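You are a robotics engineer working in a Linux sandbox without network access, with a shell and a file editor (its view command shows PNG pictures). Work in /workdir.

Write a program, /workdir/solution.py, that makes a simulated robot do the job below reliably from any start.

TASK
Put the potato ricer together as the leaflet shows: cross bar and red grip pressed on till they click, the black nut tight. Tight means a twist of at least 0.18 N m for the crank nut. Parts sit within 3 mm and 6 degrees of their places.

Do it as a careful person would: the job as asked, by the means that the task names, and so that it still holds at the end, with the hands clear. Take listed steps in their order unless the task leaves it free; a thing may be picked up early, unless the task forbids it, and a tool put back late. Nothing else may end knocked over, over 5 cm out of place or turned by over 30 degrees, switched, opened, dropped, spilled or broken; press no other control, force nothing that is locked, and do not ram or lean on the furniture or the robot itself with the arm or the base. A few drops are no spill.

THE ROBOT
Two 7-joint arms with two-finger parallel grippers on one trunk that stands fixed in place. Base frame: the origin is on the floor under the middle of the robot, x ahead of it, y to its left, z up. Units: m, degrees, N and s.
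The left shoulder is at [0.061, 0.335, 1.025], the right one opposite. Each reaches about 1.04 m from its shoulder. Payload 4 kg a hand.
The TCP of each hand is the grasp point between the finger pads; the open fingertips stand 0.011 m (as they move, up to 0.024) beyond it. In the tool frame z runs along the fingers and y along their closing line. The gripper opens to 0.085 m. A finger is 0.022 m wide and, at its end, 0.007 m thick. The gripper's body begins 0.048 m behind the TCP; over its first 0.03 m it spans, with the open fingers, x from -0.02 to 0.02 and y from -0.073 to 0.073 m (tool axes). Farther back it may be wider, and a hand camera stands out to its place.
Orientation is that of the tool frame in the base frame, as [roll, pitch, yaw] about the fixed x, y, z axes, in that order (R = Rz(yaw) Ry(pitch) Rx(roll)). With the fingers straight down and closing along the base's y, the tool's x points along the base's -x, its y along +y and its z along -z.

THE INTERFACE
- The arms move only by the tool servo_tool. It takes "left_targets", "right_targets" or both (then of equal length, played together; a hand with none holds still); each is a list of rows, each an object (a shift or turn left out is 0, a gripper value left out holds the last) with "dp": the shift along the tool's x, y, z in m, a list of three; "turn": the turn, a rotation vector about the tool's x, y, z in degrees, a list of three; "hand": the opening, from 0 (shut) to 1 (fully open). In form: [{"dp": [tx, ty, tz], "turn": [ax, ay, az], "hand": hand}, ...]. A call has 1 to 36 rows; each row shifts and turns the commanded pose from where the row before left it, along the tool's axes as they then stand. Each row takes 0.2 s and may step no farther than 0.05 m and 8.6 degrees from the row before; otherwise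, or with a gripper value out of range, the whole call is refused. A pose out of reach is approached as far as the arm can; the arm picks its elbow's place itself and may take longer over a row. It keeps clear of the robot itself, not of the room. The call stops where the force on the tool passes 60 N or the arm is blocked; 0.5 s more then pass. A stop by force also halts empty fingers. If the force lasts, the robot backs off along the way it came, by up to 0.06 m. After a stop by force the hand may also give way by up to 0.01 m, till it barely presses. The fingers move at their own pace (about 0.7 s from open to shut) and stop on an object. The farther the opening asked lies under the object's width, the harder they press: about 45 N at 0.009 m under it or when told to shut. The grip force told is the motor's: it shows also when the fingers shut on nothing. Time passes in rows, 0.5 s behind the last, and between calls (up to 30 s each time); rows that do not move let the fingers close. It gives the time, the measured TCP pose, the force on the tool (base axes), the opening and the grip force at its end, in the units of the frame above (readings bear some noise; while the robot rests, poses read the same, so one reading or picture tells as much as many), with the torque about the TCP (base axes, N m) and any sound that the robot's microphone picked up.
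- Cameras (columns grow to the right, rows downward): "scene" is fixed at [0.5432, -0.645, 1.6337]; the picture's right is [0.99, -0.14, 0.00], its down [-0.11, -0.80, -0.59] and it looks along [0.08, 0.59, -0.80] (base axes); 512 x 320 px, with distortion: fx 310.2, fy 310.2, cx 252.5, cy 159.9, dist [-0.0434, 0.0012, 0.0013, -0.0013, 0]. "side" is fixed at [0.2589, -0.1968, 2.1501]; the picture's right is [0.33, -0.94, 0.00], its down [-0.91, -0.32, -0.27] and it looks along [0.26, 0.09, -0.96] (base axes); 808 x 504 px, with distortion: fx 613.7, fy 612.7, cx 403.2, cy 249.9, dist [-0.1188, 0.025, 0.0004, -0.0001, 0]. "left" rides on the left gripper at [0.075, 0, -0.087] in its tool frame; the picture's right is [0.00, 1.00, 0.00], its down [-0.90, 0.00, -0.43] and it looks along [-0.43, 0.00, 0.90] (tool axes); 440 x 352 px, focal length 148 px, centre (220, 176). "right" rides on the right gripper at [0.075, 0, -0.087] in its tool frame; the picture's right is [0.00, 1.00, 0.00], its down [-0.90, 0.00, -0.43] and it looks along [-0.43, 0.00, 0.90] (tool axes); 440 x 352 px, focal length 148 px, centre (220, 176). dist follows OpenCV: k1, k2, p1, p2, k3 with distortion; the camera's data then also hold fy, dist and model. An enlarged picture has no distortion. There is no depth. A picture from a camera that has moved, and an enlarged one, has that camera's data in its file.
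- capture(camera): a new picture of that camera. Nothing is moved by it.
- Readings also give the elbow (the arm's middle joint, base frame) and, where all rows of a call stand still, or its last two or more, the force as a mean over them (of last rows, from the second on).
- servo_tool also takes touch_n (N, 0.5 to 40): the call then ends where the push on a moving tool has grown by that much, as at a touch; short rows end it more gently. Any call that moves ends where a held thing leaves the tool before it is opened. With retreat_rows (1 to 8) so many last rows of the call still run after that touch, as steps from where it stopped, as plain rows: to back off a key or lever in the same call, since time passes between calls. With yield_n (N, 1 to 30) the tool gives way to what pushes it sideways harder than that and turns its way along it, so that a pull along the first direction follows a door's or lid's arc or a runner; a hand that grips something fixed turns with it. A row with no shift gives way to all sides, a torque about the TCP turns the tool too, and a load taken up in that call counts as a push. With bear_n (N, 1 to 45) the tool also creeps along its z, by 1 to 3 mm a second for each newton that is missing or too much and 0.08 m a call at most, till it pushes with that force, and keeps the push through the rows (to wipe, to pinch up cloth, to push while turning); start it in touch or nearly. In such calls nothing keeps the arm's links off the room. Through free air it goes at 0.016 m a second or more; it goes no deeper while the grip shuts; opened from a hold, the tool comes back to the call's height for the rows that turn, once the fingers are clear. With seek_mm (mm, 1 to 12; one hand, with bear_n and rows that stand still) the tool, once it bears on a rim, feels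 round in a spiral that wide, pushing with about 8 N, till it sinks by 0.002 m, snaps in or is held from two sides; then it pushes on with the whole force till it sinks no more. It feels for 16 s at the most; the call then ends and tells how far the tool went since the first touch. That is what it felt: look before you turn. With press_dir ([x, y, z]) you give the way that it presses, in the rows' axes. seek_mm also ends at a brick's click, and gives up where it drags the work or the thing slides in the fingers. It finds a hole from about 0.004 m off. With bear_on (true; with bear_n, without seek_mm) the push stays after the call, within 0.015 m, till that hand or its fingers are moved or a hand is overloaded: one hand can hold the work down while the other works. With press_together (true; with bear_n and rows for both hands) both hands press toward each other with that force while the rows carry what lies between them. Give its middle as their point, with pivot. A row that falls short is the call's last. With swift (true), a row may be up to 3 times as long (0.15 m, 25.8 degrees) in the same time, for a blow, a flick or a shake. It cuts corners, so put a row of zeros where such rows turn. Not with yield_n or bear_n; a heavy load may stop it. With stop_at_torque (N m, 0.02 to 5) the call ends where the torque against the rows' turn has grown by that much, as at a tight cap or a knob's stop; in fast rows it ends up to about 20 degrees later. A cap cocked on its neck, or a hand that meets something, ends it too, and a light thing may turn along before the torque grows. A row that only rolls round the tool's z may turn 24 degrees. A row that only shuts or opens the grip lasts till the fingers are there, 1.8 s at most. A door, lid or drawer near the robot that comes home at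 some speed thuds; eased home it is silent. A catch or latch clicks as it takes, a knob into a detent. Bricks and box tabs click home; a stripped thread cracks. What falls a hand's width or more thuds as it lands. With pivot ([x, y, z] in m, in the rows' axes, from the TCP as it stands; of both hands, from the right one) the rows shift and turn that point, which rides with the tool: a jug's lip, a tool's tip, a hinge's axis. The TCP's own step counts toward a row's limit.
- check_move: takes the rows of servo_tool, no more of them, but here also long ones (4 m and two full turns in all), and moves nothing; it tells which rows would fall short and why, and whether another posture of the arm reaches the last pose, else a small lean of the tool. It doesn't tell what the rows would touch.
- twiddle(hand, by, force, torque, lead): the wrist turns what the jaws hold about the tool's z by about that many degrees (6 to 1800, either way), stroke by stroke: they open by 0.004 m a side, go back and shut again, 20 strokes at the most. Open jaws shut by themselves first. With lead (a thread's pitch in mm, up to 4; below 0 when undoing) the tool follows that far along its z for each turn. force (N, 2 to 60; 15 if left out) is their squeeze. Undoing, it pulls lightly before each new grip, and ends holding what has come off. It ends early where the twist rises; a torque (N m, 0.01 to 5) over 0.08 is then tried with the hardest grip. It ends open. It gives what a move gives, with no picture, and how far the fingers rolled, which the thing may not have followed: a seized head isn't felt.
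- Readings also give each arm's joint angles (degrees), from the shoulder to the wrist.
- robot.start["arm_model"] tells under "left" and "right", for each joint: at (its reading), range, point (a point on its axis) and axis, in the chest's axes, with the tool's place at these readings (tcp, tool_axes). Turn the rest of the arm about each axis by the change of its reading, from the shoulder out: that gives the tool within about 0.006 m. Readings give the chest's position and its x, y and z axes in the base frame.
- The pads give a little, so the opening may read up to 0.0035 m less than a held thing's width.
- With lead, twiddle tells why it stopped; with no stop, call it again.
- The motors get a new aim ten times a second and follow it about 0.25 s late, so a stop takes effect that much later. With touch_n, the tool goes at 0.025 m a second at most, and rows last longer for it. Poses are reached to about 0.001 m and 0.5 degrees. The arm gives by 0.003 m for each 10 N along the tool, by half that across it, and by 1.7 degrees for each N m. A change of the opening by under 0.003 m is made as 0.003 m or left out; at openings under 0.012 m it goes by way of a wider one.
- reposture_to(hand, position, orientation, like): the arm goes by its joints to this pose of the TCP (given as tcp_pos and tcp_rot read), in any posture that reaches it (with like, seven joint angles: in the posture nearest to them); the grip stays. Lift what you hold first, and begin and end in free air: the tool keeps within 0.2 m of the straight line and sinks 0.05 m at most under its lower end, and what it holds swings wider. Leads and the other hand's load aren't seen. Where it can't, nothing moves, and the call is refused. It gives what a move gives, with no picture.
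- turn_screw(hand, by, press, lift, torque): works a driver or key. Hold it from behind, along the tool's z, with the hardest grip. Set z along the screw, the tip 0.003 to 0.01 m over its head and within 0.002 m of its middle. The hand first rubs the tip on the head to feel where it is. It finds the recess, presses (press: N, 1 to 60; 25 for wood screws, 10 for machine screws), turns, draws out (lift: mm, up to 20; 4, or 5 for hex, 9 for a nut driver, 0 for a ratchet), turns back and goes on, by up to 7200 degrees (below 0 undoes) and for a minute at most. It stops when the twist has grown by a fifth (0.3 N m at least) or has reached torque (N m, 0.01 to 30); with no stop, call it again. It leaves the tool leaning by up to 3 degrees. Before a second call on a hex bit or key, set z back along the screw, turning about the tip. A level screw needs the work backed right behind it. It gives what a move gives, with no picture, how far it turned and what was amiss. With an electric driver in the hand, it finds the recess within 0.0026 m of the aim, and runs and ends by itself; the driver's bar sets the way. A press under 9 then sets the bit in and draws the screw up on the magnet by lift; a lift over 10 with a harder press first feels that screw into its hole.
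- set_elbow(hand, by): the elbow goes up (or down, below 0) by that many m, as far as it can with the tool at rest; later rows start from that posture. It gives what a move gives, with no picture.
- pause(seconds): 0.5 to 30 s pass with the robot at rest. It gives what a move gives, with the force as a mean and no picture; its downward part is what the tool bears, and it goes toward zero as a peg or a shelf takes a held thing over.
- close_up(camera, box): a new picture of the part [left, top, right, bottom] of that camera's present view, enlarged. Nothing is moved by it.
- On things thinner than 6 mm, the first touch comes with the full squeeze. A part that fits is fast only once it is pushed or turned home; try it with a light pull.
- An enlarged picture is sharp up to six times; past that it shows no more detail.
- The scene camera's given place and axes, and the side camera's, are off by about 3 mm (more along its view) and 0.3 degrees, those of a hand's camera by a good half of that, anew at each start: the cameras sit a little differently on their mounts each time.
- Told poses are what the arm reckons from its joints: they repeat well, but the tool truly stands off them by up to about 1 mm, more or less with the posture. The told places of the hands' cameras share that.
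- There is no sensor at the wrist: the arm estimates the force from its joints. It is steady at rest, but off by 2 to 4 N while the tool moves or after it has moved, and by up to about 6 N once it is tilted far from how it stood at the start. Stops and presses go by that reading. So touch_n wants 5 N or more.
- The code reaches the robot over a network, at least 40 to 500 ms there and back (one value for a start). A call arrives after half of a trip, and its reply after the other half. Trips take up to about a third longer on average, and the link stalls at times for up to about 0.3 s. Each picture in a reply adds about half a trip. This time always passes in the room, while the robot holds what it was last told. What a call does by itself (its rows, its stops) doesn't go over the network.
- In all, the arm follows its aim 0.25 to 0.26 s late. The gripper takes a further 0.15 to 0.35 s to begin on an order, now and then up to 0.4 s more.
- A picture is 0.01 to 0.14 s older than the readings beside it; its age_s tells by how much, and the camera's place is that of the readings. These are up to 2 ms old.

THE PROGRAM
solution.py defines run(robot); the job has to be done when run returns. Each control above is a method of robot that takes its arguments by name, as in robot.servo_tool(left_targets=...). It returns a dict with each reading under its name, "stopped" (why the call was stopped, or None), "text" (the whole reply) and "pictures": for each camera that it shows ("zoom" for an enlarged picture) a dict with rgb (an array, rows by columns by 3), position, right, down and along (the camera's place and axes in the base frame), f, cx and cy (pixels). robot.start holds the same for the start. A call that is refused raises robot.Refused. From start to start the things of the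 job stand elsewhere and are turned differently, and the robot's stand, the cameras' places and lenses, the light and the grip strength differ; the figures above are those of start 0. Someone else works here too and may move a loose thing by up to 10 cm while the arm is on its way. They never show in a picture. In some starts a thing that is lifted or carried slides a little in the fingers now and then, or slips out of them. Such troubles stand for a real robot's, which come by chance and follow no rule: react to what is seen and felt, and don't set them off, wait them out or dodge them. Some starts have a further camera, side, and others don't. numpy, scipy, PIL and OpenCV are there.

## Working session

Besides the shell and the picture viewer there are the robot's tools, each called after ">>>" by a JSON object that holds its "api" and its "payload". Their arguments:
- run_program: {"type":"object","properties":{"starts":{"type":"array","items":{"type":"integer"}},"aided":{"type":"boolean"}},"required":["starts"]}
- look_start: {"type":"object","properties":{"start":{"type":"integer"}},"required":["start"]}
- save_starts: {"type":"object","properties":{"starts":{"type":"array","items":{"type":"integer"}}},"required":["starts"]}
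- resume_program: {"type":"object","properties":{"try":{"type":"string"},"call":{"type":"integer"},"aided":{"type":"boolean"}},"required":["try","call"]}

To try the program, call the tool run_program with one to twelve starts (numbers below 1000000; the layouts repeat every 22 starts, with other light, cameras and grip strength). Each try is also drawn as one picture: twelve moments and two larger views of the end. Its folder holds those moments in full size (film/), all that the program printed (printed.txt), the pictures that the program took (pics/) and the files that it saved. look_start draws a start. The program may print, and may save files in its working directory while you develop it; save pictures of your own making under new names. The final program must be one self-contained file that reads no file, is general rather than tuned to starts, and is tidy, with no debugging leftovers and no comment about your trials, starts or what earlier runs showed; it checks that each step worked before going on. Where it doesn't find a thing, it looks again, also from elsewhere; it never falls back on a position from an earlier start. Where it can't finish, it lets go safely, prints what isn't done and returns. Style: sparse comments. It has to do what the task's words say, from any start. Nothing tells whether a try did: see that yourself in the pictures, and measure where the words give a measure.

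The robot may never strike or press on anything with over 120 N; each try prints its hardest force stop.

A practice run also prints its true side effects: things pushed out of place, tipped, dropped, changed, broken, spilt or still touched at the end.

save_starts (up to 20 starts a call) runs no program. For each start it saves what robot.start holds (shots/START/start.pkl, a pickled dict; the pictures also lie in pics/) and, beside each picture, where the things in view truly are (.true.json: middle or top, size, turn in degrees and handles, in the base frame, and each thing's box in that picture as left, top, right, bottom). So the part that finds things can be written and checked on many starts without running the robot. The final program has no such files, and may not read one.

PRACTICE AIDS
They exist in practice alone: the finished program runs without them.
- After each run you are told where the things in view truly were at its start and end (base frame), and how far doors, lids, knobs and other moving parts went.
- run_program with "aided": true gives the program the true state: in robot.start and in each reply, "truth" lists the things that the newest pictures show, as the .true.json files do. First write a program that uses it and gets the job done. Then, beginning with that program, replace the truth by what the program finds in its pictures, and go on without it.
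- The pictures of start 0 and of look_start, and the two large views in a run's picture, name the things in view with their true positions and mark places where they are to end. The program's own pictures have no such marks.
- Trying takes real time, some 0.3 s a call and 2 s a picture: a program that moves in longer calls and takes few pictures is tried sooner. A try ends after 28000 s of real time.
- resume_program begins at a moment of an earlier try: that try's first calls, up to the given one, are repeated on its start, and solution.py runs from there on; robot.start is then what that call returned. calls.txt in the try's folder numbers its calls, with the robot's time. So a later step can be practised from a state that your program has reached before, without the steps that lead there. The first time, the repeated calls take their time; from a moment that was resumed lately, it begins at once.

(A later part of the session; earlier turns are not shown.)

```bash
cd /workdir; ls dev dev/src; wc -l dev/src/*; cat dev/build.sh
```

```text
dev:
base0.py
base1.py
build.sh
debug.py
e1.py
e10.py
e11.py
e12.py
e2.py
e3.py
e4.py
e5.py
e6.py
e7.py
e8.py
e9.py
kin.py
lay.py
lib.py
m.png
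m1.png
m2.png
mont.py
moved.py
p1.py
src
src_v1
t1.py
t2.py
t3.py
t4.py
t5.py
t6.py
t7.py
t8.py
t9.py
tools.py
z.sh

dev/src:
10_geom.py
20_models.py
30_fit.py
35_survey.py
40_hand.py
50_plan.py
60_job.py
   93 dev/src/10_geom.py
  215 dev/src/20_models.py
  148 dev/src/30_fit.py
  154 dev/src/35_survey.py
  206 dev/src/40_hand.py
  225 dev/src/50_plan.py
  633 dev/src/60_job.py
 1674 total
#!/bin/bash
# build.sh [final | N]  (N = stop after N steps, 0 = all)
cd /workdir
if [ "$1" = final ]; then cat dev/src/*.py > solution.py; else (cat dev/src/*.py dev/debug.py; echo "STOP_AFTER = ${1:-0}") > solution.py; fi
python -c "import ast;ast.parse(open('solution.py').read())" && wc -l solution.py
```

```bash
cd /workdir; cat dev/src/60_job.py
```

```text
# ---------------------------------------------------------------- the job

LOOKOUTS = ((0.72, 0.36), (0.55, 0.10), (0.58, 0.56), (0.74, 0.14))
FEET = (30, 150, 270)
TWIST = 0.30
RUN_DOWN = 2000


class Job:
    def __init__(self, robot):
        self.rig = Rig(robot)
        self.hands = self.rig.hands
        self.places, self.fitted, self.leaflet, self.table_room = {}, [], None, None
        self.barred, self.doubted, self.shown = [], [], None
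        self.clicks_before, self.wound = 0, 0

    # ------------------------------------------------------------ looking

    def things(self, *without):
        held = [hand.held[0] for hand in self.hands if hand.held]
        found = [(MODELS[name], T) for name, T in self.places.items() if name not in (*without, *held)]
        return found + ([self.leaflet] if self.leaflet else [])

    def beside(self, hand):
        other = self.rig.other(hand)
        return [(hand_model(5 * round(other.gap * 200)), other.tool)]

    def wide_views(self, hand):
        width, height = hand.lens.size
        return [hand.picture([x * width, 0.057 * height, (x + 0.568) * width, 0.625 * height]) for x in (0.216, 0.216 * (1 + hand.side))]

    def begin(self):
        for hand in self.hands:
            if not hand.can([hand.home]):
                hand.aim[3] += 360 * hand.side
            if hand.gap < 0.084:
                hand.jaws(FULL_GAP)
        waiting = self.hands
        for forward in (0.15, 0.08, 0.2):
            self.rig.move_both([shifted(hand.home, (forward, 0, 0)) for hand in self.hands])
            waiting = [hand for hand in waiting if not hand.calibrate()]
            if not waiting:
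                break
        self.rig.move_both([hand.home for hand in self.hands])

    def park(self, hand):
        if hand.miss(hand.home)[0] > 0.01 or hand.miss(hand.home)[1] > 5:
            self.travel(hand, hand.home)

    def survey(self, wanted=None):
        """Finds the bowl and the loose parts, from more and more places until the wanted ones have shown."""
        views = []
        for hand in self.hands:
            self.park(hand)
        for hand in self.hands:
            views += self.wide_views(hand)
        for lookout, hand in itertools.chain(itertools.product(LOOKOUTS, self.hands), [(None, None)]):
            found = self.interpret(views)
            missing = [name for name in ('bowl', *(wanted or ())) if name not in found]
            if not missing:
                return
            if hand is None:
                raise Trouble(f'the {NAMES[missing[0]]} is nowhere to be seen')
            self.travel(hand, pose((lookout[0], lookout[1] * hand.side, 1.08), tool_axes(0, 22)))
            views += self.wide_views(hand)
            self.park(hand)

    def interpret(self, views):
        survey = Survey(views)
        bowl = survey.bowl()
        if bowl is None:
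            return []
        known = self.places.get('bowl')
        if known is None or norm(bowl[:3, 3] - known[:3, 3]) > 0.005 or abs(wrap(yaw_of(bowl) - yaw_of(known))) > 3:
            self.bowl_is_at(bowl)
        found = ['bowl', *self.fitted]
        for name in found:
            survey.strike(MODELS[name], self.places[name])
        self.leaflet, self.table_room = survey.leaflet() or self.leaflet, survey.inside
        if self.leaflet:
            survey.strike(*self.leaflet)
        for name in RESTS:
            if name not in found and all(not hand.held or hand.held[0] != name for hand in self.hands):
                T = survey.part(name, [p for n, p in self.doubted if n == name])
                self.places.pop(name, None)
                if T is not None:
                    self.places[name] = T
                    survey.strike(MODELS[name], T)
                    found.append(name)
        return found

    def bowl_is_at(self, T):
        for name in self.fitted:
            self.places[name] = T @ inverse(self.places['bowl']) @ self.places[name]
        self.places['bowl'] = T

    def vantage(self, hand, tool, model, T, others):
        """A pose level with tool from which the camera sees a thing well and nearly from above."""
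        obstacles, middle = self.obstacles(hand), apply(T, model.middle)
        blockers = [(hand_model(round(hand.gap * 1000), 11), np.eye(4))] + ([(MODELS[hand.held[0]], hand.held[1])] if hand.held else [])
        ahead, over, options = unit(yaw_of(tool)), at(middle - apply(tool, hand.mount), 0), []
        shifts = [over + x * ahead + y * np.cross(UP, ahead) for x in (-0.05, -0.025, 0, 0.025, 0.05) for y in (0, -0.035, 0.035)]
        for shift in shifts + [0 * over, 0.5 * over]:
            there = shifted(tool, shift)
            eye = apply(there, hand.mount)
            points = apply(T, model.outline(T, eye, 0.02 if model.radius > 0.04 else 0.008)[0])
            local = (points - eye) @ (hand.lens_axes @ there[:3, :3].T).T
            hidden = np.abs(local[:, :2]).max(1) > 1.1 * local[:, 2]
            for other, place in [(m, there @ G) for m, G in blockers] + others:
                hidden |= other.hides(place, points, eye)
            slant = norm((eye - middle)[:2]) / (eye - middle)[2]
            options.append((6 * hidden.mean() + 3 * slant ** 2 + 3 * norm(shift) + 0.3 * float(hand.strain(there)), there))
        for cost, there in sorted(options, key=lambda o: o[0]):
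            if cost < np.inf and self.room(hand, obstacles, there) > 0.008:
                return there
        return tool

    def inspect(self, hand, name, focus):
        """The pose of a loose part from close by, however it lies."""
        model, T, others = MODELS[name], self.places[name], self.things(name)
        middle = apply(T, model.middle)
        view = hand.look(middle, model.radius + 0.025)
        survey = Survey([view])
        for thing in others:
            survey.strike(*thing)
        guesses = [G for G in (T, survey.part(name)) if G is not None]
        guesses += [turned(G, apply(G, model.middle), UP, 180) for G in guesses if name == 'crank' or lies(G)]

        def fit_from(views, G, reach, turn):
            return Fit(views, model, G, level(reach), [(UP, turn)] * bool(PARTS[name].period or name == 'nut' or lies(G)), others)

        fits = [fit_from([view], G, 0.008, 15) for G in guesses]
        rates = [fit.score + 0.5 * survey.match(name, fit.T)[0] for fit in fits]
        best = int(np.argmax(np.array(rates) - 0.03 * (np.arange(len(rates)) > 0)))
        fit = fits[best]
        if rates[best] < 0.5 or fit.score < 0.2:
            self.doubted.append((name, middle))
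            raise Trouble(f'the {NAMES[name]} is not where it was')
        focus = apply(fit.T @ inverse(T), focus) if best == 0 and model.radius > 0.04 else apply(fit.T, model.middle)
        return fit_from([view, hand.look(focus, 0.03)], fit.T, 0.002, 3).T

    def track_bowl(self, hand):
        """Looks at the bowl and tells how far it has moved."""
        T = self.places['bowl']
        view = hand.look(apply(T, (0, 0, 0.1)), 0.11)
        others = [(MODELS[name], self.places[name]) for name in self.fitted] + self.beside(hand)
        fit = Fit([view], MODELS['bowl'], T, level(0.012), [(UP, 5)], others, pivot=T[:3, 3])
        found = fit.T
        if fit.score < 0.3:
            found = Survey([hand.picture([0, 0, *hand.lens.size])]).bowl()
            if found is None:
                raise Trouble('the bowl is not where it was')
        self.bowl_is_at(found)
        return norm(found[:3, 3] - T[:3, 3]), view

    def target(self, name):
        """The model and the name of what a part goes onto."""
        under = {'disc': 'bowl', 'paddle': 'disc', 'grip': 'crank'}.get(name, 'paddle')
        return {'bowl': RIM_MODEL, 'paddle': SHAFT_MODEL}.get(under, MODELS[under]), under

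    def sight(self, hand, name, tool):
        """Takes the hand to where it sees the place of a part, and measures that place."""
        model, under = self.target(name)
        for _ in range(3):
            others = [(MODELS[n], self.places[n]) for n in self.fitted if n != under]
            before = self.places['bowl']
            seen = PIN_MODEL if name == 'grip' else model
            self.travel(hand, self.vantage(hand, tool, seen, self.places[under], others))
            moved, view = self.track_bowl(hand)
            if moved < 0.015:
                break
            tool = shifted(tool, self.places['bowl'][:3, 3] - before[:3, 3])
        others = [(MODELS[n], self.places[n]) for n in self.fitted if n != under]
        if name == 'crank':
            self.places[under] = Fit([view], MODELS[under], self.places[under], level(0.002), [(UP, 90)], others).T
        if name == 'grip':
            self.crank_is_at(self.crank_from(view))
        if under != 'bowl':
            T = self.places[under]
            focus = {'grip': (CRANK_RADIUS, 0, 0.02), 'paddle': (0, 0, 0.015)}.get(name, (0, 0, 0.1))
            views = [hand.look(apply(T, focus), 0.02)] + [view] * (under != 'paddle')
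            fit = Fit(views, model, T, level(0.003), [(UP, 3)] * (under != 'disc'), others)
            if fit.score < 0.15:
                raise Trouble(f'the {NAMES[under]} is not in its place')
            self.places[under] = fit.T

    def crank_from(self, view):
        """The pose of the crank, which may have turned any way. Its tip tells it from the cross bar."""
        hub, others = self.places['crank'][:3, 3], [(MODELS['nut'], self.places['nut'])]
        tip, offset = (MODELS['grip'], pose((CRANK_RADIUS, 0, 0.004))) if 'grip' in self.fitted else (PIN_MODEL, np.eye(4))
        found = []
        for yaw in range(0, 360, 30):
            end = Fit([view], tip, upright(hub, yaw) @ offset, [(unit(yaw), 0.003), (UP, 0.003)], [(UP, 16)], others, hub, 0)
            whole = Fit([view], MODELS['crank'], upright(hub, yaw_of(end.T)), level(0.002), [(UP, 2)], others, hub)
            found.append((end.score * min(1, end.seen / 0.6) * (whole.score + 0.1), end, whole))
        _, end, whole = max(found, key=lambda f: f[0])
        if end.score < 0.2:
            raise Trouble('the end of the crank is not to be seen')
        return whole.T

    def held_pose(self, hand, G):
        """Where the held part shows in the tool frame, searched from G."""
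        model, T = MODELS[hand.held[0]], hand.tool @ G
        pads = apply(hand.tool, (0, 0, 0.015))
        view = hand.look((apply(T, model.middle) + pads) / 2, min(model.radius + 0.008, 0.06))
        view.blockers.pop()
        x, y, z = hand.tool[:3, :3].T
        still = Fit([view], model, T, [(x, 0.0003), (y, 0.0003), (z, 0.0003)], [(y, 0.3)], pivot=pads)
        fit = Fit([view], model, T, [(np.cross(y, UP), 0.003), (y, 0.0008), (UP, 0.008)], [(y, 12)], pivot=pads, stiffness=0.05)
        return inverse(hand.tool) @ fit.T, fit.score - still.score

    # ------------------------------------------------------------ moving

    def obstacles(self, hand):
        return Obstacles(self.things() + self.beside(hand))

    def room(self, hand, obstacles, tool, gap=0.0):
        room = obstacles.room(tool, max(gap, hand.gap))
        if hand.held:
            name, T = hand.held[0], tool @ hand.held[1]
            room = min(room, obstacles.part_room(name, T), apply(T, MODELS[name].corners)[:, 2].min() - TABLE)
        return room

    def travel(self, hand, goal, gap=None, within=0.002):
        """Goes to a pose by the lowest route that is clear, and above all loose parts if it is long."""
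        obstacles, here = self.obstacles(hand), hand.aimed()
        ends = [self.room(hand, obstacles, T, gap or 0) for T in (here, goal)]
        tops = [apply(T, MODELS[n].corners)[:, 2].max() for n, T in self.places.items()
                if n not in ('bowl', *self.fitted) and not (hand.held and hand.held[0] == n)]
        hang = (here[2, 3] - apply(here @ hand.held[1], MODELS[hand.held[0]].corners)[:, 2].min()) if hand.held else 0
        far = norm((goal - here)[:2, 3]) > 0.13
        lowest = max(tops + [TABLE]) + max(hang, 0.028) + 0.012 if far else 0
        routes = [[goal]] if min(here[2, 3], goal[2, 3]) >= lowest else []
        for height in np.arange(max(lowest, min(here[2, 3], goal[2, 3])), 1.2, 0.025):
            up, over = (hand.pulled_in(shifted(T, UP * max(height - T[2, 3], 0))) for T in (here, goal))
            half = (hand.coordinates(up) + hand.coordinates(over)) / 2
            routes.append([up, hand.pulled_in(pose(half[:3], tool_axes(*half[3:]))), over, goal])
        best = (np.inf, None)
        for k, route in enumerate(routes):
            cost = 0.05 * k
            for point in hand.course(route, 0.015, 8)[1:]:
                T = pose(point[:3], tool_axes(*point[3:]))
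                room = self.room(hand, obstacles, T, gap or 0)
                wish = min(0.02, *(spare - 0.002 + 0.15 * norm((T - end)[:2, 3]) for spare, end in zip(ends, (here, goal))))
                blocked = room < min(wish, 0.003) - 0.001 or norm(T[:3, 3] - WRIST * T[:3, 2] - hand.shoulder) > REACH + 0.008
                cost += np.inf if blocked else (max(wish - room, 0) / 0.008) ** 2
                if cost >= best[0]:
                    break
            else:
                best = (cost, route)
        if best[1] is None:
            raise Trouble(f'the {hand.name} hand has no free way')
        hand.move(*best[1], gap=gap, within=within)

    def let_go(self, hand, name, T):
        """Opens the fingers and lifts them clear of the part that now stands at T."""
        hand.held, self.places[name] = None, T
        hand.jaws(hand.gap + 0.013)
        self.withdraw(hand, name)

    def withdraw(self, hand, name):
        tops = [apply(self.places[n], MODELS[n].corners)[:, 2].max() for n in (self.fitted if name in self.fitted else [name])]
        here, obstacles = hand.aimed(), self.obstacles(hand)
        height = max(max(tops) + 0.04 - here[2, 3], 0.01)
        ways = [UP * height, here[:3, 2] * height / here[2, 2]]
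        way = max(ways, key=lambda w: min(obstacles.room_along(shifted(here, w / 3), hand.gap, w * 2 / 3), 0.004)
                  - float(hand.strain(shifted(here, w)) == np.inf))
        hand.move(shifted(here, way), within=0.005)

    # ------------------------------------------------------------ the steps

    def seat(self, name, yaw):
        """The pose of a part on the assembly, with a yaw as near to the given one as it may have."""
        under = self.places[self.target(name)[1]]
        if name in ('bar', 'crank'):
            yaw += wrap(yaw_of(self.places['bowl' if name == 'bar' else 'paddle']) - yaw, 180)
        return upright(at(apply(under, (CRANK_RADIUS * (name == 'grip'), 0, 0)), PARTS[name].seat), yaw)

    def seats(self, name):
        if name == 'paddle':
            handy = bearing(self.places['bowl'][:3, 3] - self.hands[0].shoulder)
            return [(self.seat(name, handy + a), (wrap(a, 180) / 40) ** 2) for a in HEADINGS]
        if name in ('bar', 'crank'):
            first = yaw_of(self.seat(name, 0))
            return [(self.seat(name, first + a), 0) for a in (0, 180)]
< truncated lines 287-327 >
... 3]
        hand.held = (name, G)
        self.shown = self.held_pose(hand, G)[0]
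        if norm(move.slide):
            hand.move(shifted(hand.aimed(), 0.002 * UP))
            if hand.feel(move.slide, 9):
                raise Trouble(f'the {NAMES[name]} is caught')
        hand.move(shifted(hand.aimed(), 0.025 * UP), within=0.005)

    def follow_slide(self, hand):
        """Takes account of how the held part has slid in the fingers."""
        name, G = hand.held
        shown, gain = self.held_pose(hand, self.shown)
        if gain > 0.06:
            hand.held, self.shown = (name, shown @ inverse(self.shown) @ G), shown

    def set_down(self, hand, goal):
        name = hand.held[0]
        self.travel(hand, shifted(goal @ inverse(hand.held[1]), 0.02 * UP))
        self.follow_slide(hand)
        hand.move(shifted(goal @ inverse(hand.held[1]), 0.008 * UP))
        hand.feel(-0.018 * UP, 6)
        self.let_go(hand, name, goal)

    def insert(self, hand, goal):
        name, part = hand.held[0], PARTS[hand.held[0]]
        rise = part.entry - part.seat

        def height():
            return (hand.tool @ hand.held[1])[2, 3] - part.seat

        for attempt in range(3):
            lift = max(rise + 0.012, 0.858 - part.seat)
            self.sight(hand, name, shifted(goal @ inverse(hand.held[1]), lift * UP))
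            goal = self.seat(name, yaw_of(goal))
            self.follow_slide(hand)
            tool = goal @ inverse(hand.held[1])
            hand.move(shifted(tool, lift * UP), shifted(tool, (rise + 0.004) * UP), within=0.0005)
            free = hand.force
            hand.feel(-(rise + 0.009) * UP)
            for _ in range(4):
                before = height()
                if before < 0.0028:
                    break
                hand.bear(10, seek_mm=3)
                hand.ease(free)
                if height() > 0.0028:
                    hand.feel(-(height() + 0.005) * UP, 9)
                if height() > before - 0.0015:
                    break
            if height() < 0.0028:
                self.follow_slide(hand)
            if height() < 0.0028:
                return shifted(goal, at((hand.tool - tool)[:3, 3], 0)), free
            hand.move(shifted(hand.aimed(), (lift - height()) * UP), within=0.004)
        raise Trouble(f'the {NAMES[name]} does not go on')

    def press_home(self, name):
        """Presses on the top of the bar's hub or of the grip with the fingertips until it clicks."""
        if self.rig.clicks > self.clicks_before:
            return
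        gap, height = 0.015 if name == 'bar' else 0.0, MODELS[name].corners[:, 2].max()

        def on_top(heading, tilt):
            return pinch(self.places[name][:3, 3], self.places[name][2, 3] + height, heading, tilt, gap, corner=0.009)

        _, hand, heading, tilt = min(((h.strain(shifted(on_top(a, t), 0.03 * UP)) + (t / 12) ** 2 + sum(h.miss(on_top(a, t)) * np.array([10, 0.02])), h, a, t)
                                      for h in self.hands for a in HEADINGS for t in TILTS), key=lambda o: o[0])
        self.park(self.rig.other(hand))
        if hand.miss(on_top(heading, tilt))[0] > 0.1:
            self.sight(hand, name, shifted(on_top(heading, tilt), 0.045 * UP))
            self.places[name] = self.seat(name, yaw_of(self.places[name]))
        tool = on_top(heading, tilt)
        self.travel(hand, shifted(tool, 0.033 * UP), gap)
        hand.move(shifted(tool, 0.006 * UP), within=0.0007)
        free = hand.force
        hand.feel(-0.012 * UP)
        for force in (22, 32, 40, 45, 45):
            if self.rig.clicks == self.clicks_before:
                hand.bear(force, 6)
        hand.ease(free)
        hand.move(shifted(tool, 0.033 * UP), within=0.004)
        if self.rig.clicks == self.clicks_before:
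            raise Trouble(f'the {NAMES[name]} does not click')

    def put_on(self, name):
        for _ in range(5):
            move, final = self.reach_for(name)
            hand = move.hand
            self.take(name, move)
            if final:
                self.clicks_before = self.rig.clicks
                T, free = self.insert(hand, move.goal)
                hand.bear(18 if name in ('bar', 'grip') else 8)
                hand.ease(free)
                self.fitted.append(name)
                self.let_go(hand, name, T)
                return
            self.set_down(hand, move.goal)
        raise Trouble(f'the {NAMES[name]} cannot be brought into a handy pose')

    # ------------------------------------------------------------ the nut

    def on_nut(self, heading, tilt):
        return pinch(self.places['nut'][:3, 3], TIGHT_NUT + 0.0025, heading, tilt, PARTS['nut'].width)

    def post(self, direction):
        """The pose in which shut fingers stand in the way of the crank's pin."""
        return pinch(self.places['nut'][:3, 3] + 0.066 * unit(direction), PARTS['crank'].seat + 0.0105, direction + 180, 62, 0, corner=0.009)

    def sweep(self, hand, obstacles):
        """The tilt and the range of headings in which a hand turns the nut best, with a merit."""
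        best = (-np.inf, 0, 0, 0)
        facing = bearing(self.places['nut'][:3, 3] - hand.shoulder)
        for tilt in (0, 7, 14, 21, 28, 35):
            run = []
            for heading in facing + np.arange(-130, 131, 10):
                tool = self.on_nut(heading, tilt)
                fine = hand.strain(shifted(tool, 0.01 * UP)) < 3 and obstacles.room(tool, 0.045) > 0.012
                run = run + [heading] if fine else []
                if run:
                    best = max(best, (min(run[-1] - run[0], 200) - tilt, tilt, run[0], run[-1]))
        return best

    def around_nut(self, *extra):
        axis = self.places['nut'][:2, 3]
        return Obstacles(self.things('crank') + list(extra), lambda p: (norm(p[:, :2] - axis) > 0.05) & (p[:, 2] > 0.85))

    def turning_pair(self, hands):
        """The hand that turns the nut, and the direction in which the other one stops the crank."""
        options, around = [], Obstacles(self.things('crank'))
        for hand in hands:
            other = self.rig.other(hand)
            for offset in (-15, 0, 15, 30, 45, 60):
                direction = bearing(other.shoulder - self.places['nut'][:3, 3]) - offset * other.side
                tool = self.post(direction)
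                if abs(wrap(direction - yaw_of(self.places['crank']))) > 25 and other.strain(tool) < 3 and around.room(tool, 0) > 0.008:
                    merit = self.sweep(hand, self.around_nut((hand_model(0), tool)))[0]
                    options.append((merit - 0.3 * abs(offset - 25), hand, direction))
        merit, hand, direction = max(options, key=lambda o: o[0], default=(-np.inf, None, None))
        if merit < -20:
            raise Trouble('the hands cannot both get at the crank')
        return hand, direction

    def over_nut(self, hand):
        """Measures the nut and the crank with a hand's own camera."""
        _, tilt, low, high = self.sweep(hand, self.around_nut(*self.beside(hand)))
        tool = shifted(self.on_nut((low + high) / 2, tilt), 0.045 * UP)
        self.travel(hand, self.vantage(hand, hand.pulled_in(tool), MODELS['nut'], self.places['nut'], []), 0.045)
        _, view = self.track_bowl(hand)
        T = self.places['nut']
        fit = Fit([hand.look(apply(T, (0, 0, 0.015)), 0.025)], MODELS['nut'], T, level(0.004), [(UP, 15)], stiffness=0.005)
        if fit.score < 0.2:
            raise Trouble('the nut is not on its stud')
        self.places['nut'] = fit.T
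        self.crank_is_at(upright(at(fit.T[:3, 3], PARTS['crank'].seat), yaw_of(self.places['crank'])))
        self.crank_is_at(self.crank_from(view))

    def crank_is_at(self, T):
        if 'grip' in self.fitted:
            self.places['grip'] = T @ inverse(self.places['crank']) @ self.places['grip']
        self.places['crank'] = T

    def down_to_nut(self, hand, heading, tilt):
        self.travel(hand, hand.pulled_in(shifted(self.on_nut(heading, tilt), 0.035 * UP)), 0.045)
        hand.move(shifted(self.on_nut(heading, tilt), 0.022 * UP), within=0.001)
        if hand.feel(-0.022 * UP, 10) and hand.miss(self.on_nut(heading, tilt))[0] > 0.004:
            raise Trouble('the fingers touched something above the nut')

    def swing(self, hand, heading, tilt, pace=8.0):
        """Turns the hand about the nut by at most pace degrees a row."""
        count = 1 + int(abs(heading - hand.aim[3]) / pace)
        poses = [self.on_nut(h, tilt) for h in np.linspace(hand.aim[3], heading, count + 1)[1:]]
        hand.follow(poses, turn=pace + 0.5, **({'swift': True} if pace > 8 else {}))

    def grasp_nut(self, hand):
        hand.jaws(0)
        if not 0.024 < hand.gap < 0.033:
            hand.jaws(0.045)
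            raise Trouble('the fingers missed the nut')

    def tighten(self):
        """One hand turns the nut while the other stops the crank; the push on that hand measures the twist."""
        hand, _ = self.turning_pair(self.hands)
        stop = self.rig.other(hand)
        self.park(stop)
        self.over_nut(hand)
        _, direction = self.turning_pair([hand])
        post, back = self.post(direction), 0.05 * unit(direction) + 0.03 * UP
        _, tilt, low, high = self.sweep(hand, self.around_nut((hand_model(0), post)))
        self.down_to_nut(hand, (low + high) / 2, tilt)
        self.travel(stop, shifted(post, back), 0)
        stop.move(post, within=0.001)
        while not hand.can([self.on_nut(h, tilt) for h in np.linspace(hand.aim[3], high, 5)]) and high > hand.aim[3] + 10:
            high -= 10
        while not hand.can([self.on_nut(h, tilt) for h in np.linspace(hand.aim[3], low, 5)]) and low < hand.aim[3] - 10:
            low += 10
        self.wound -= (yaw_of(self.places['crank']) - direction - 10) % 360
        self.crank_is_at(upright(self.places['crank'][:3, 3], direction + 10))
        limit, twist = max(self.wound, RUN_DOWN) + 900, 0
        while twist < TWIST and self.wound < limit:
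            twist = self.stroke(hand, stop, tilt, low, high, unit(direction - 80))
        self.after_tight(hand, stop, tilt, low, high, unit(direction - 80))
        stop.move(shifted(post, back))
        self.withdraw(hand, 'nut')
        self.places['nut'][2, 3] = TIGHT_NUT
        self.park(stop)
        if twist < 0.2:
            raise Trouble('the nut does not get tight')

    def after_tight(self, *a):
        pass

    def stroke(self, hand, stop, tilt, low, high, tangent):
        """Turns the nut from one end of the sweep to the other, or until it is tight, and gives the twist."""
        self.swing(hand, high, tilt, 23)
        hand.move(self.on_nut(high, tilt), within=0.001)
        free, twist = stop.force, 0
        self.grasp_nut(hand)
        while hand.aim[3] > low + 1 and twist < TWIST:
            step = min(max(RUN_DOWN - self.wound, 30 if twist < 0.12 else 15), hand.aim[3] - low)
            self.swing(hand, hand.aim[3] - step, tilt, 8 if step <= 30 else 16 if tilt else 23)
            self.wound, twist = self.wound + step, (stop.force - free) @ tangent * CRANK_RADIUS
        hand.jaws(0.042)
        return twist

    def turn_crank(self, yaws, within):
        """Turns the crank by its tight nut to the nearest of the yaws."""
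        hand = max(self.hands, key=lambda h: self.sweep(h, self.around_nut())[0] - 100 * norm((h.tool - self.places['nut'])[:3, 3]))
        self.park(self.rig.other(hand))
        for _ in range(6):
            self.over_nut(hand)
            angle = min((wrap(yaw - yaw_of(self.places['crank'])) for yaw in yaws), key=abs)
            if abs(angle) < within:
                return
            _, tilt, low, high = self.sweep(hand, self.around_nut(*self.beside(hand)))
            angle = np.clip(angle, low - high, high - low)
            self.down_to_nut(hand, (low + high - angle) / 2, tilt)
            self.grasp_nut(hand)
            self.swing(hand, hand.aim[3] + angle, tilt)
            hand.jaws(0.042)
            self.crank_is_at(turned(self.places['crank'], self.places['crank'][:3, 3], UP, angle))
            self.withdraw(hand, 'nut')
        raise Trouble('the crank does not turn to its place')

    def crank_over_foot(self):
        """Pressing on the crank's pin tips the bowl unless the pin is above a foot."""
        yaws = [yaw_of(self.places['bowl']) + foot for foot in FEET]
        self.turn_crank([yaw for yaw in yaws if abs(wrap(yaw - 180)) < 125], 12)

    # ------------------------------------------------------------ the whole

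    def make_safe(self):
        """Puts down what is held and takes the hands out of the way."""
        for hand in sorted(self.hands, key=lambda hand: hand.tool[2, 2]):
            hand.sync()
            if hand.held:
                name, T = hand.held[0], hand.tool @ hand.held[1]
                R = min((spin(UP, a) @ R for R, _ in RESTS[name] for a in range(0, 360, 5)), key=lambda R: np.abs(R - T[:3, :3]).sum())
                goals = [shifted(resting(name, R), spot) for spot in self.planner(name).spots(self.table_room, T[:3, 3])]
                self.set_down(hand, min(goals, key=lambda G: hand.strain(G @ inverse(hand.held[1]))))
            elif hand.gap < 0.035 and hand.miss(hand.home)[0] > 0.01:
                hand.jaws(hand.gap + 0.013)
            self.park(hand)

    def steps(self):
        steps = []
        for name in PARTS:
            steps.append((f'put on the {NAMES[name]}', name, functools.partial(self.put_on, name)))
            if name in ('bar', 'grip'):
                steps.append((f'press the {NAMES[name]} home', None, functools.partial(self.press_home, name)))
            if name == 'nut':
                steps += [('tighten the nut', None, self.tighten), ('turn the crank over a foot', None, self.crank_over_foot)]
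        return steps + [('turn the crank away from the handle', None, lambda: self.turn_crank([yaw_of(self.places['bowl'])], 3))]

    def attempt(self, name, action):
        self.barred, trouble = [], None
        for attempt in range(10):
            try:
                if trouble:
                    print(f'Trying again: {trouble}.')
                    self.make_safe()
                if trouble or name:
                    self.survey([name] if name else [])
                return action()
            except Trouble as error:
                trouble = error
        raise trouble

    def run(self):
        steps = self.steps()
        try:
            self.begin()
            while steps:
                self.attempt(*steps[0][1:])
                steps.pop(0)
            print('The potato ricer is put together.')
        except Trouble as trouble:
            print(f"Gave up, since {trouble}. Not done: {', '.join(step[0] for step in steps)}.")
        try:
            self.make_safe()
        except Trouble as trouble:
            print(f'The hands are not back at rest: {trouble}.')


def run(robot):
    Job(robot).run()
```

```bash
cd /workdir; sed -n 283,332p dev/src/60_job.py; cat dev/src/40_hand.py
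```

```text
            return [(self.seat(name, handy + a), (wrap(a, 180) / 40) ** 2) for a in HEADINGS]
        if name in ('bar', 'crank'):
            first = yaw_of(self.seat(name, 0))
            return [(self.seat(name, first + a), 0) for a in (0, 180)]
        return [(self.seat(name, a), 0) for a in HEADINGS]

    def planner(self, name):
        return Planner(self.hands, name, self.things(name), self.seats(name), self.barred)

    def reach_for(self, name):
        """Plans a move, and looks at the part from close by until the plan suits what it sees."""
        for _ in range(8):
            T = self.places[name]
            move, final = self.planner(name).plan(T, self.table_room)
            hand, tool, gap = move.hand, move.grasp.tool, move.grasp.width + SPREAD
            self.park(self.rig.other(hand))
            above, end = shifted(tool, move.approach), move.goal @ inverse(T) @ tool
            if not hand.can([above, tool, above, shifted(end, UP * (PARTS[name].entry + 0.01 - PARTS[name].seat if final else 0.03)), end]):
                self.barred.append((hand, tool))
                continue
            hand.gap, was = gap, hand.gap
            lookout = self.vantage(hand, above, MODELS[name], T, self.things(name))
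            hand.gap = was
            self.travel(hand, lookout, gap)
            seen = self.places[name] = self.inspect(hand, name, tool[:3, 3])
            tool = seen @ inverse(T) @ tool
            if (apart(seen, T)[1] < 20 and hand.strain(tool) < np.inf
                    and Obstacles(self.things(name)).room_along(tool, gap, move.approach) > 0.002):
                return move._replace(grasp=move.grasp._replace(tool=tool)), final
        raise Trouble(f'no hand can get at the {NAMES[name]}')

    def take(self, name, move):
        hand, (tool, width, exact), T = move.hand, move.grasp, self.places[name]
        self.travel(hand, shifted(tool, move.approach), within=0.001)
        if hand.feel(-move.approach, 10) and hand.miss(tool)[0] > 0.004:
            hand.move(shifted(tool, move.approach))
            raise Trouble(f'the fingers touched something above the {NAMES[name]}')
        hand.move(tool, within=0.001)
        hand.jaws(0)
        if not min(width, PARTS[name].width) - 0.0045 < hand.gap < width + 0.004:
            hand.jaws(width + SPREAD)
            hand.move(shifted(tool, move.approach))
            raise Trouble(f'the fingers missed the {NAMES[name]}')
        G = inverse(hand.tool) @ T
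        G[1, 3] = (inverse(tool) @ T)[1, 3]
        hand.held = (name, G)
        self.shown = self.held_pose(hand, G)[0]
        if norm(move.slide):
            hand.move(shifted(hand.aimed(), 0.002 * UP))
            if hand.feel(move.slide, 9):

# ---------------------------------------------------------------- the hands

class Trouble(Exception):
    """A step didn't work; it may be tried anew after a fresh look."""


REACH = 0.728
WRIST = 0.3095
FULL_GAP = 0.085


class Hand:
    def __init__(self, rig, name):
        self.rig, self.name, self.side = rig, name, 1 if name == 'left' else -1
        start = rig.robot.start
        self.shoulder = np.array(start['chest position']) + np.array([0.061, 0.335 * self.side, 0]) @ np.array(start['chest axes'])
        self.read(start)
        self.lens = View(start['pictures'][name])
        self.lens_axes = self.lens.axes @ self.tool[:3, :3]
        self.mount = apply(inverse(self.tool), self.lens.eye)
        self.aim = np.r_[self.tool[:3, 3], tool_angles(self.tool[:3, :3], -90 * self.side)]
        self.held = None
        self.home = pose((0.55, 0.35 * self.side, 1.08), tool_axes(0, 22))

    def read(self, reply):
        if self.name + '_tcp_pos' in reply:
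            self.tool = pose(reply[self.name + '_tcp_pos'], Rotation.from_euler('xyz', reply[self.name + '_tcp_rot'], degrees=True).as_matrix())
            self.force = np.array(reply[self.name + '_wrist_force'], float)
            self.gap = reply[self.name + '_finger_gap']

    def strain(self, poses):
        """A cost for tool poses that grows toward the limits of the arm and is infinite beyond them."""
        arm = poses[..., :3, 3] - WRIST * poses[..., :3, 2] - self.shoulder
        length = norm(arm)
        swing = np.abs(wrap(np.degrees(np.arctan2(poses[..., 1, 0], poses[..., 0, 0]) - np.arctan2(arm[..., 1], arm[..., 0]))))
        cost = (np.maximum(length - 0.67, 0) / 0.035) ** 2 + (swing / 130) ** 2
        return np.where((length < REACH) & (length > 0.33) & (swing < 150), cost, np.inf)

    def pulled_in(self, T):
        arm = T[:3, 3] - WRIST * T[:3, 2] - self.shoulder
        excess = norm(arm[:2]) - np.sqrt(max((REACH - 0.003) ** 2 - arm[2] ** 2, 0.01))
        return shifted(T, -max(excess, 0) * unit(bearing(arm)))

    def coordinates(self, T):
        return np.r_[T[:3, 3], tool_angles(T[:3, :3], bearing(T[:3, 3] - WRIST * T[:3, 2] - self.shoulder))]

    def course(self, poses, step=0.04, turn=8.0, count=1):
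        """The coordinates along straight legs from the present aim through the poses."""
        points = [self.aim]
        for T in poses:
            a, b = points[-1], self.coordinates(T)
            n = int(np.ceil(max(norm(b[:3] - a[:3]) / step, norm(b[3:] - a[3:]) / turn, count)))
            points += list(np.linspace(a, b, n + 1)[1:])
        return points

    @staticmethod
    def rows(course):
        rows = []
        for a, b in zip(course, course[1:]):
            back = tool_axes(*a[3:]).T
            rows.append({'dp': (back @ (b[:3] - a[:3])).tolist(),
                         'turn': Rotation.from_matrix(back @ tool_axes(*b[3:])).as_rotvec(degrees=True).tolist()})
        return rows

    def can(self, poses):
        rows = self.rows(self.course(poses, 0.3, 45))[:36]
        try:
            return 'fall short' not in self.rig.robot.check_move(**{self.name + '_targets': rows})['text']
        except self.rig.robot.Refused:
            return True

    def sync(self):
        self.aim = self.coordinates(self.tool)

    def play(self, rows, **options):
        """Runs rows and tells why they stopped. Only a stop that the options ask for is no trouble."""
        stopped = None
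        for k in range(0, len(rows), 36):
            stopped = self.rig.servo({self.name + '_targets': rows[k:k + 36], **options})
            if stopped:
                break
        if stopped or 'bear_n' in options:
            self.sync()
        if stopped and 'left the tool' in stopped:
            name, self.held = self.held[0] if self.held else 'nut', None
            for _ in range(3):
                self.rig.servo({self.name + '_targets': [{'hand': 0.6}, {}, {}]})
                if self.gap > 0.045:
                    break
            self.sync()
            raise Trouble(f'the {NAMES[name]} slipped out of the {self.name} hand')
        if stopped and not set(options) - {'swift'}:
            raise Trouble(f'the {self.name} hand met something on its way')
        return stopped

    def follow(self, poses, gap=None, step=0.04, turn=8.0, rest=0, **options):
        course = self.course(poses, step, turn)
        rows = self.rows(course) + [{} for _ in range(rest)]
        if gap is not None:
            rows[0]['hand'] = float(np.clip(gap / FULL_GAP, 0, 1))
        self.aim = course[-1]
        return self.play(rows, **options)

    def miss(self, T):
        return apart(T, self.tool)

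    def move(self, *poses, gap=None, within=0.002):
        """Moves through free air and corrects until the measured pose is the last one."""
        self.follow(poses, gap, step=0.03 if self.held else 0.045)
        for _ in range(3):
            distance, angle = self.miss(poses[-1])
            if distance < within and angle < 0.3 + 200 * within:
                return
            if distance > 0.03:
                break
            self.sync()
            self.follow(poses[-1:])
        if self.miss(poses[-1])[0] > max(within, 0.004):
            self.sync()
            raise Trouble(f'the {self.name} hand fell short of its pose')

    def aimed(self):
        return pose(self.aim[:3], tool_axes(*self.aim[3:]))

    def feel(self, shift, force=7):
        """Moves on slowly and tells whether it touched something."""
        return bool(self.follow([shifted(self.aimed(), shift)], step=0.004, touch_n=force))

    def bear(self, force, rows=4, **options):
        return self.play([{} for _ in range(rows)], bear_n=force, press_dir=(-self.tool[2, :3]).tolist(), **options)

    def ease(self, free):
        """Rises until the push on the tool is back at its reading in free air."""
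        for _ in range(3):
            push = self.force[2] - free[2]
            if push < 5:
                break
            self.follow([shifted(self.aimed(), UP * push * 0.00022)])
        self.sync()

    def jaws(self, gap):
        self.play([{'hand': float(np.clip(gap / FULL_GAP, 0, 1))}])

    def picture(self, box):
        reply = self.rig.robot.close_up(camera=self.name, box=[float(v) for v in box])
        self.rig.read(reply)
        blockers = [(hand_model(round(self.gap * 1000), 11), self.tool)]
        if self.held:
            blockers.append((MODELS[self.held[0]], self.tool @ self.held[1]))
        return View(reply['pictures']['zoom'], apply(self.tool, self.mount), blockers)

    def look(self, point, radius):
        """An enlarged picture of the surroundings of a point."""
        local = self.lens_axes @ (apply(inverse(self.tool), point) - self.mount)
        size, depth = self.lens.size, max(local[2], 0.02)
        half = np.clip(self.lens.f * radius * norm(local) / depth ** 2, size[1] / 12, size[1] / 2) * size / size[1]
        centre = np.clip(self.lens.centre + self.lens.f * local[:2] / depth, half, size - half)
        return self.picture([*(centre - half), *(centre + half)])

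    def calibrate(self):
        """Finds where the camera sits from the edges of the open fingers."""
        view = self.look(apply(self.tool, (0, 0, -0.005)), 0.043)
        view.blockers = []
        fit = Fit([view], pad_model(self.gap), self.tool, [(axis, 0.007) for axis in self.tool[:3, :3].T], stiffness=0.005)
        if fit.score > 0.35:
            self.mount = self.mount - apply(inverse(self.tool), fit.T[:3, 3])
        return fit.score > 0.35


class Rig:
    def __init__(self, robot):
        self.robot, self.clicks = robot, 0
        self.hands = [Hand(self, 'left'), Hand(self, 'right')]

    def other(self, hand):
        return self.hands[hand is self.hands[0]]

    def read(self, reply):
        for hand in self.hands:
            hand.read(reply)
        heard = ' '.join(line for line in reply['text'].splitlines() if line.startswith('heard'))
        self.clicks += 'snap' in heard or 'click' in heard

    def servo(self, arguments):
        try:
            reply = self.robot.servo_tool(**arguments)
        except self.robot.Refused as refusal:
            for hand in self.hands:
                hand.sync()
            raise Trouble(f'a move was refused: {refusal}')
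        self.read(reply)
        return reply['stopped']

    def move_both(self, poses):
        count = max(len(hand.course([T])) for hand, T in zip(self.hands, poses))
        courses = [hand.course([T], count=count) for hand, T in zip(self.hands, poses)]
        for k in range(0, count, 36):
            stopped = self.servo({hand.name + '_targets': hand.rows(course[k:k + 37]) for hand, course in zip(self.hands, courses)})
            for hand, course in zip(self.hands, courses):
                hand.aim = course[min(k + 36, count)]
                if stopped:
                    hand.sync()
            if stopped:
                raise Trouble('the hands were stopped on their way')
```

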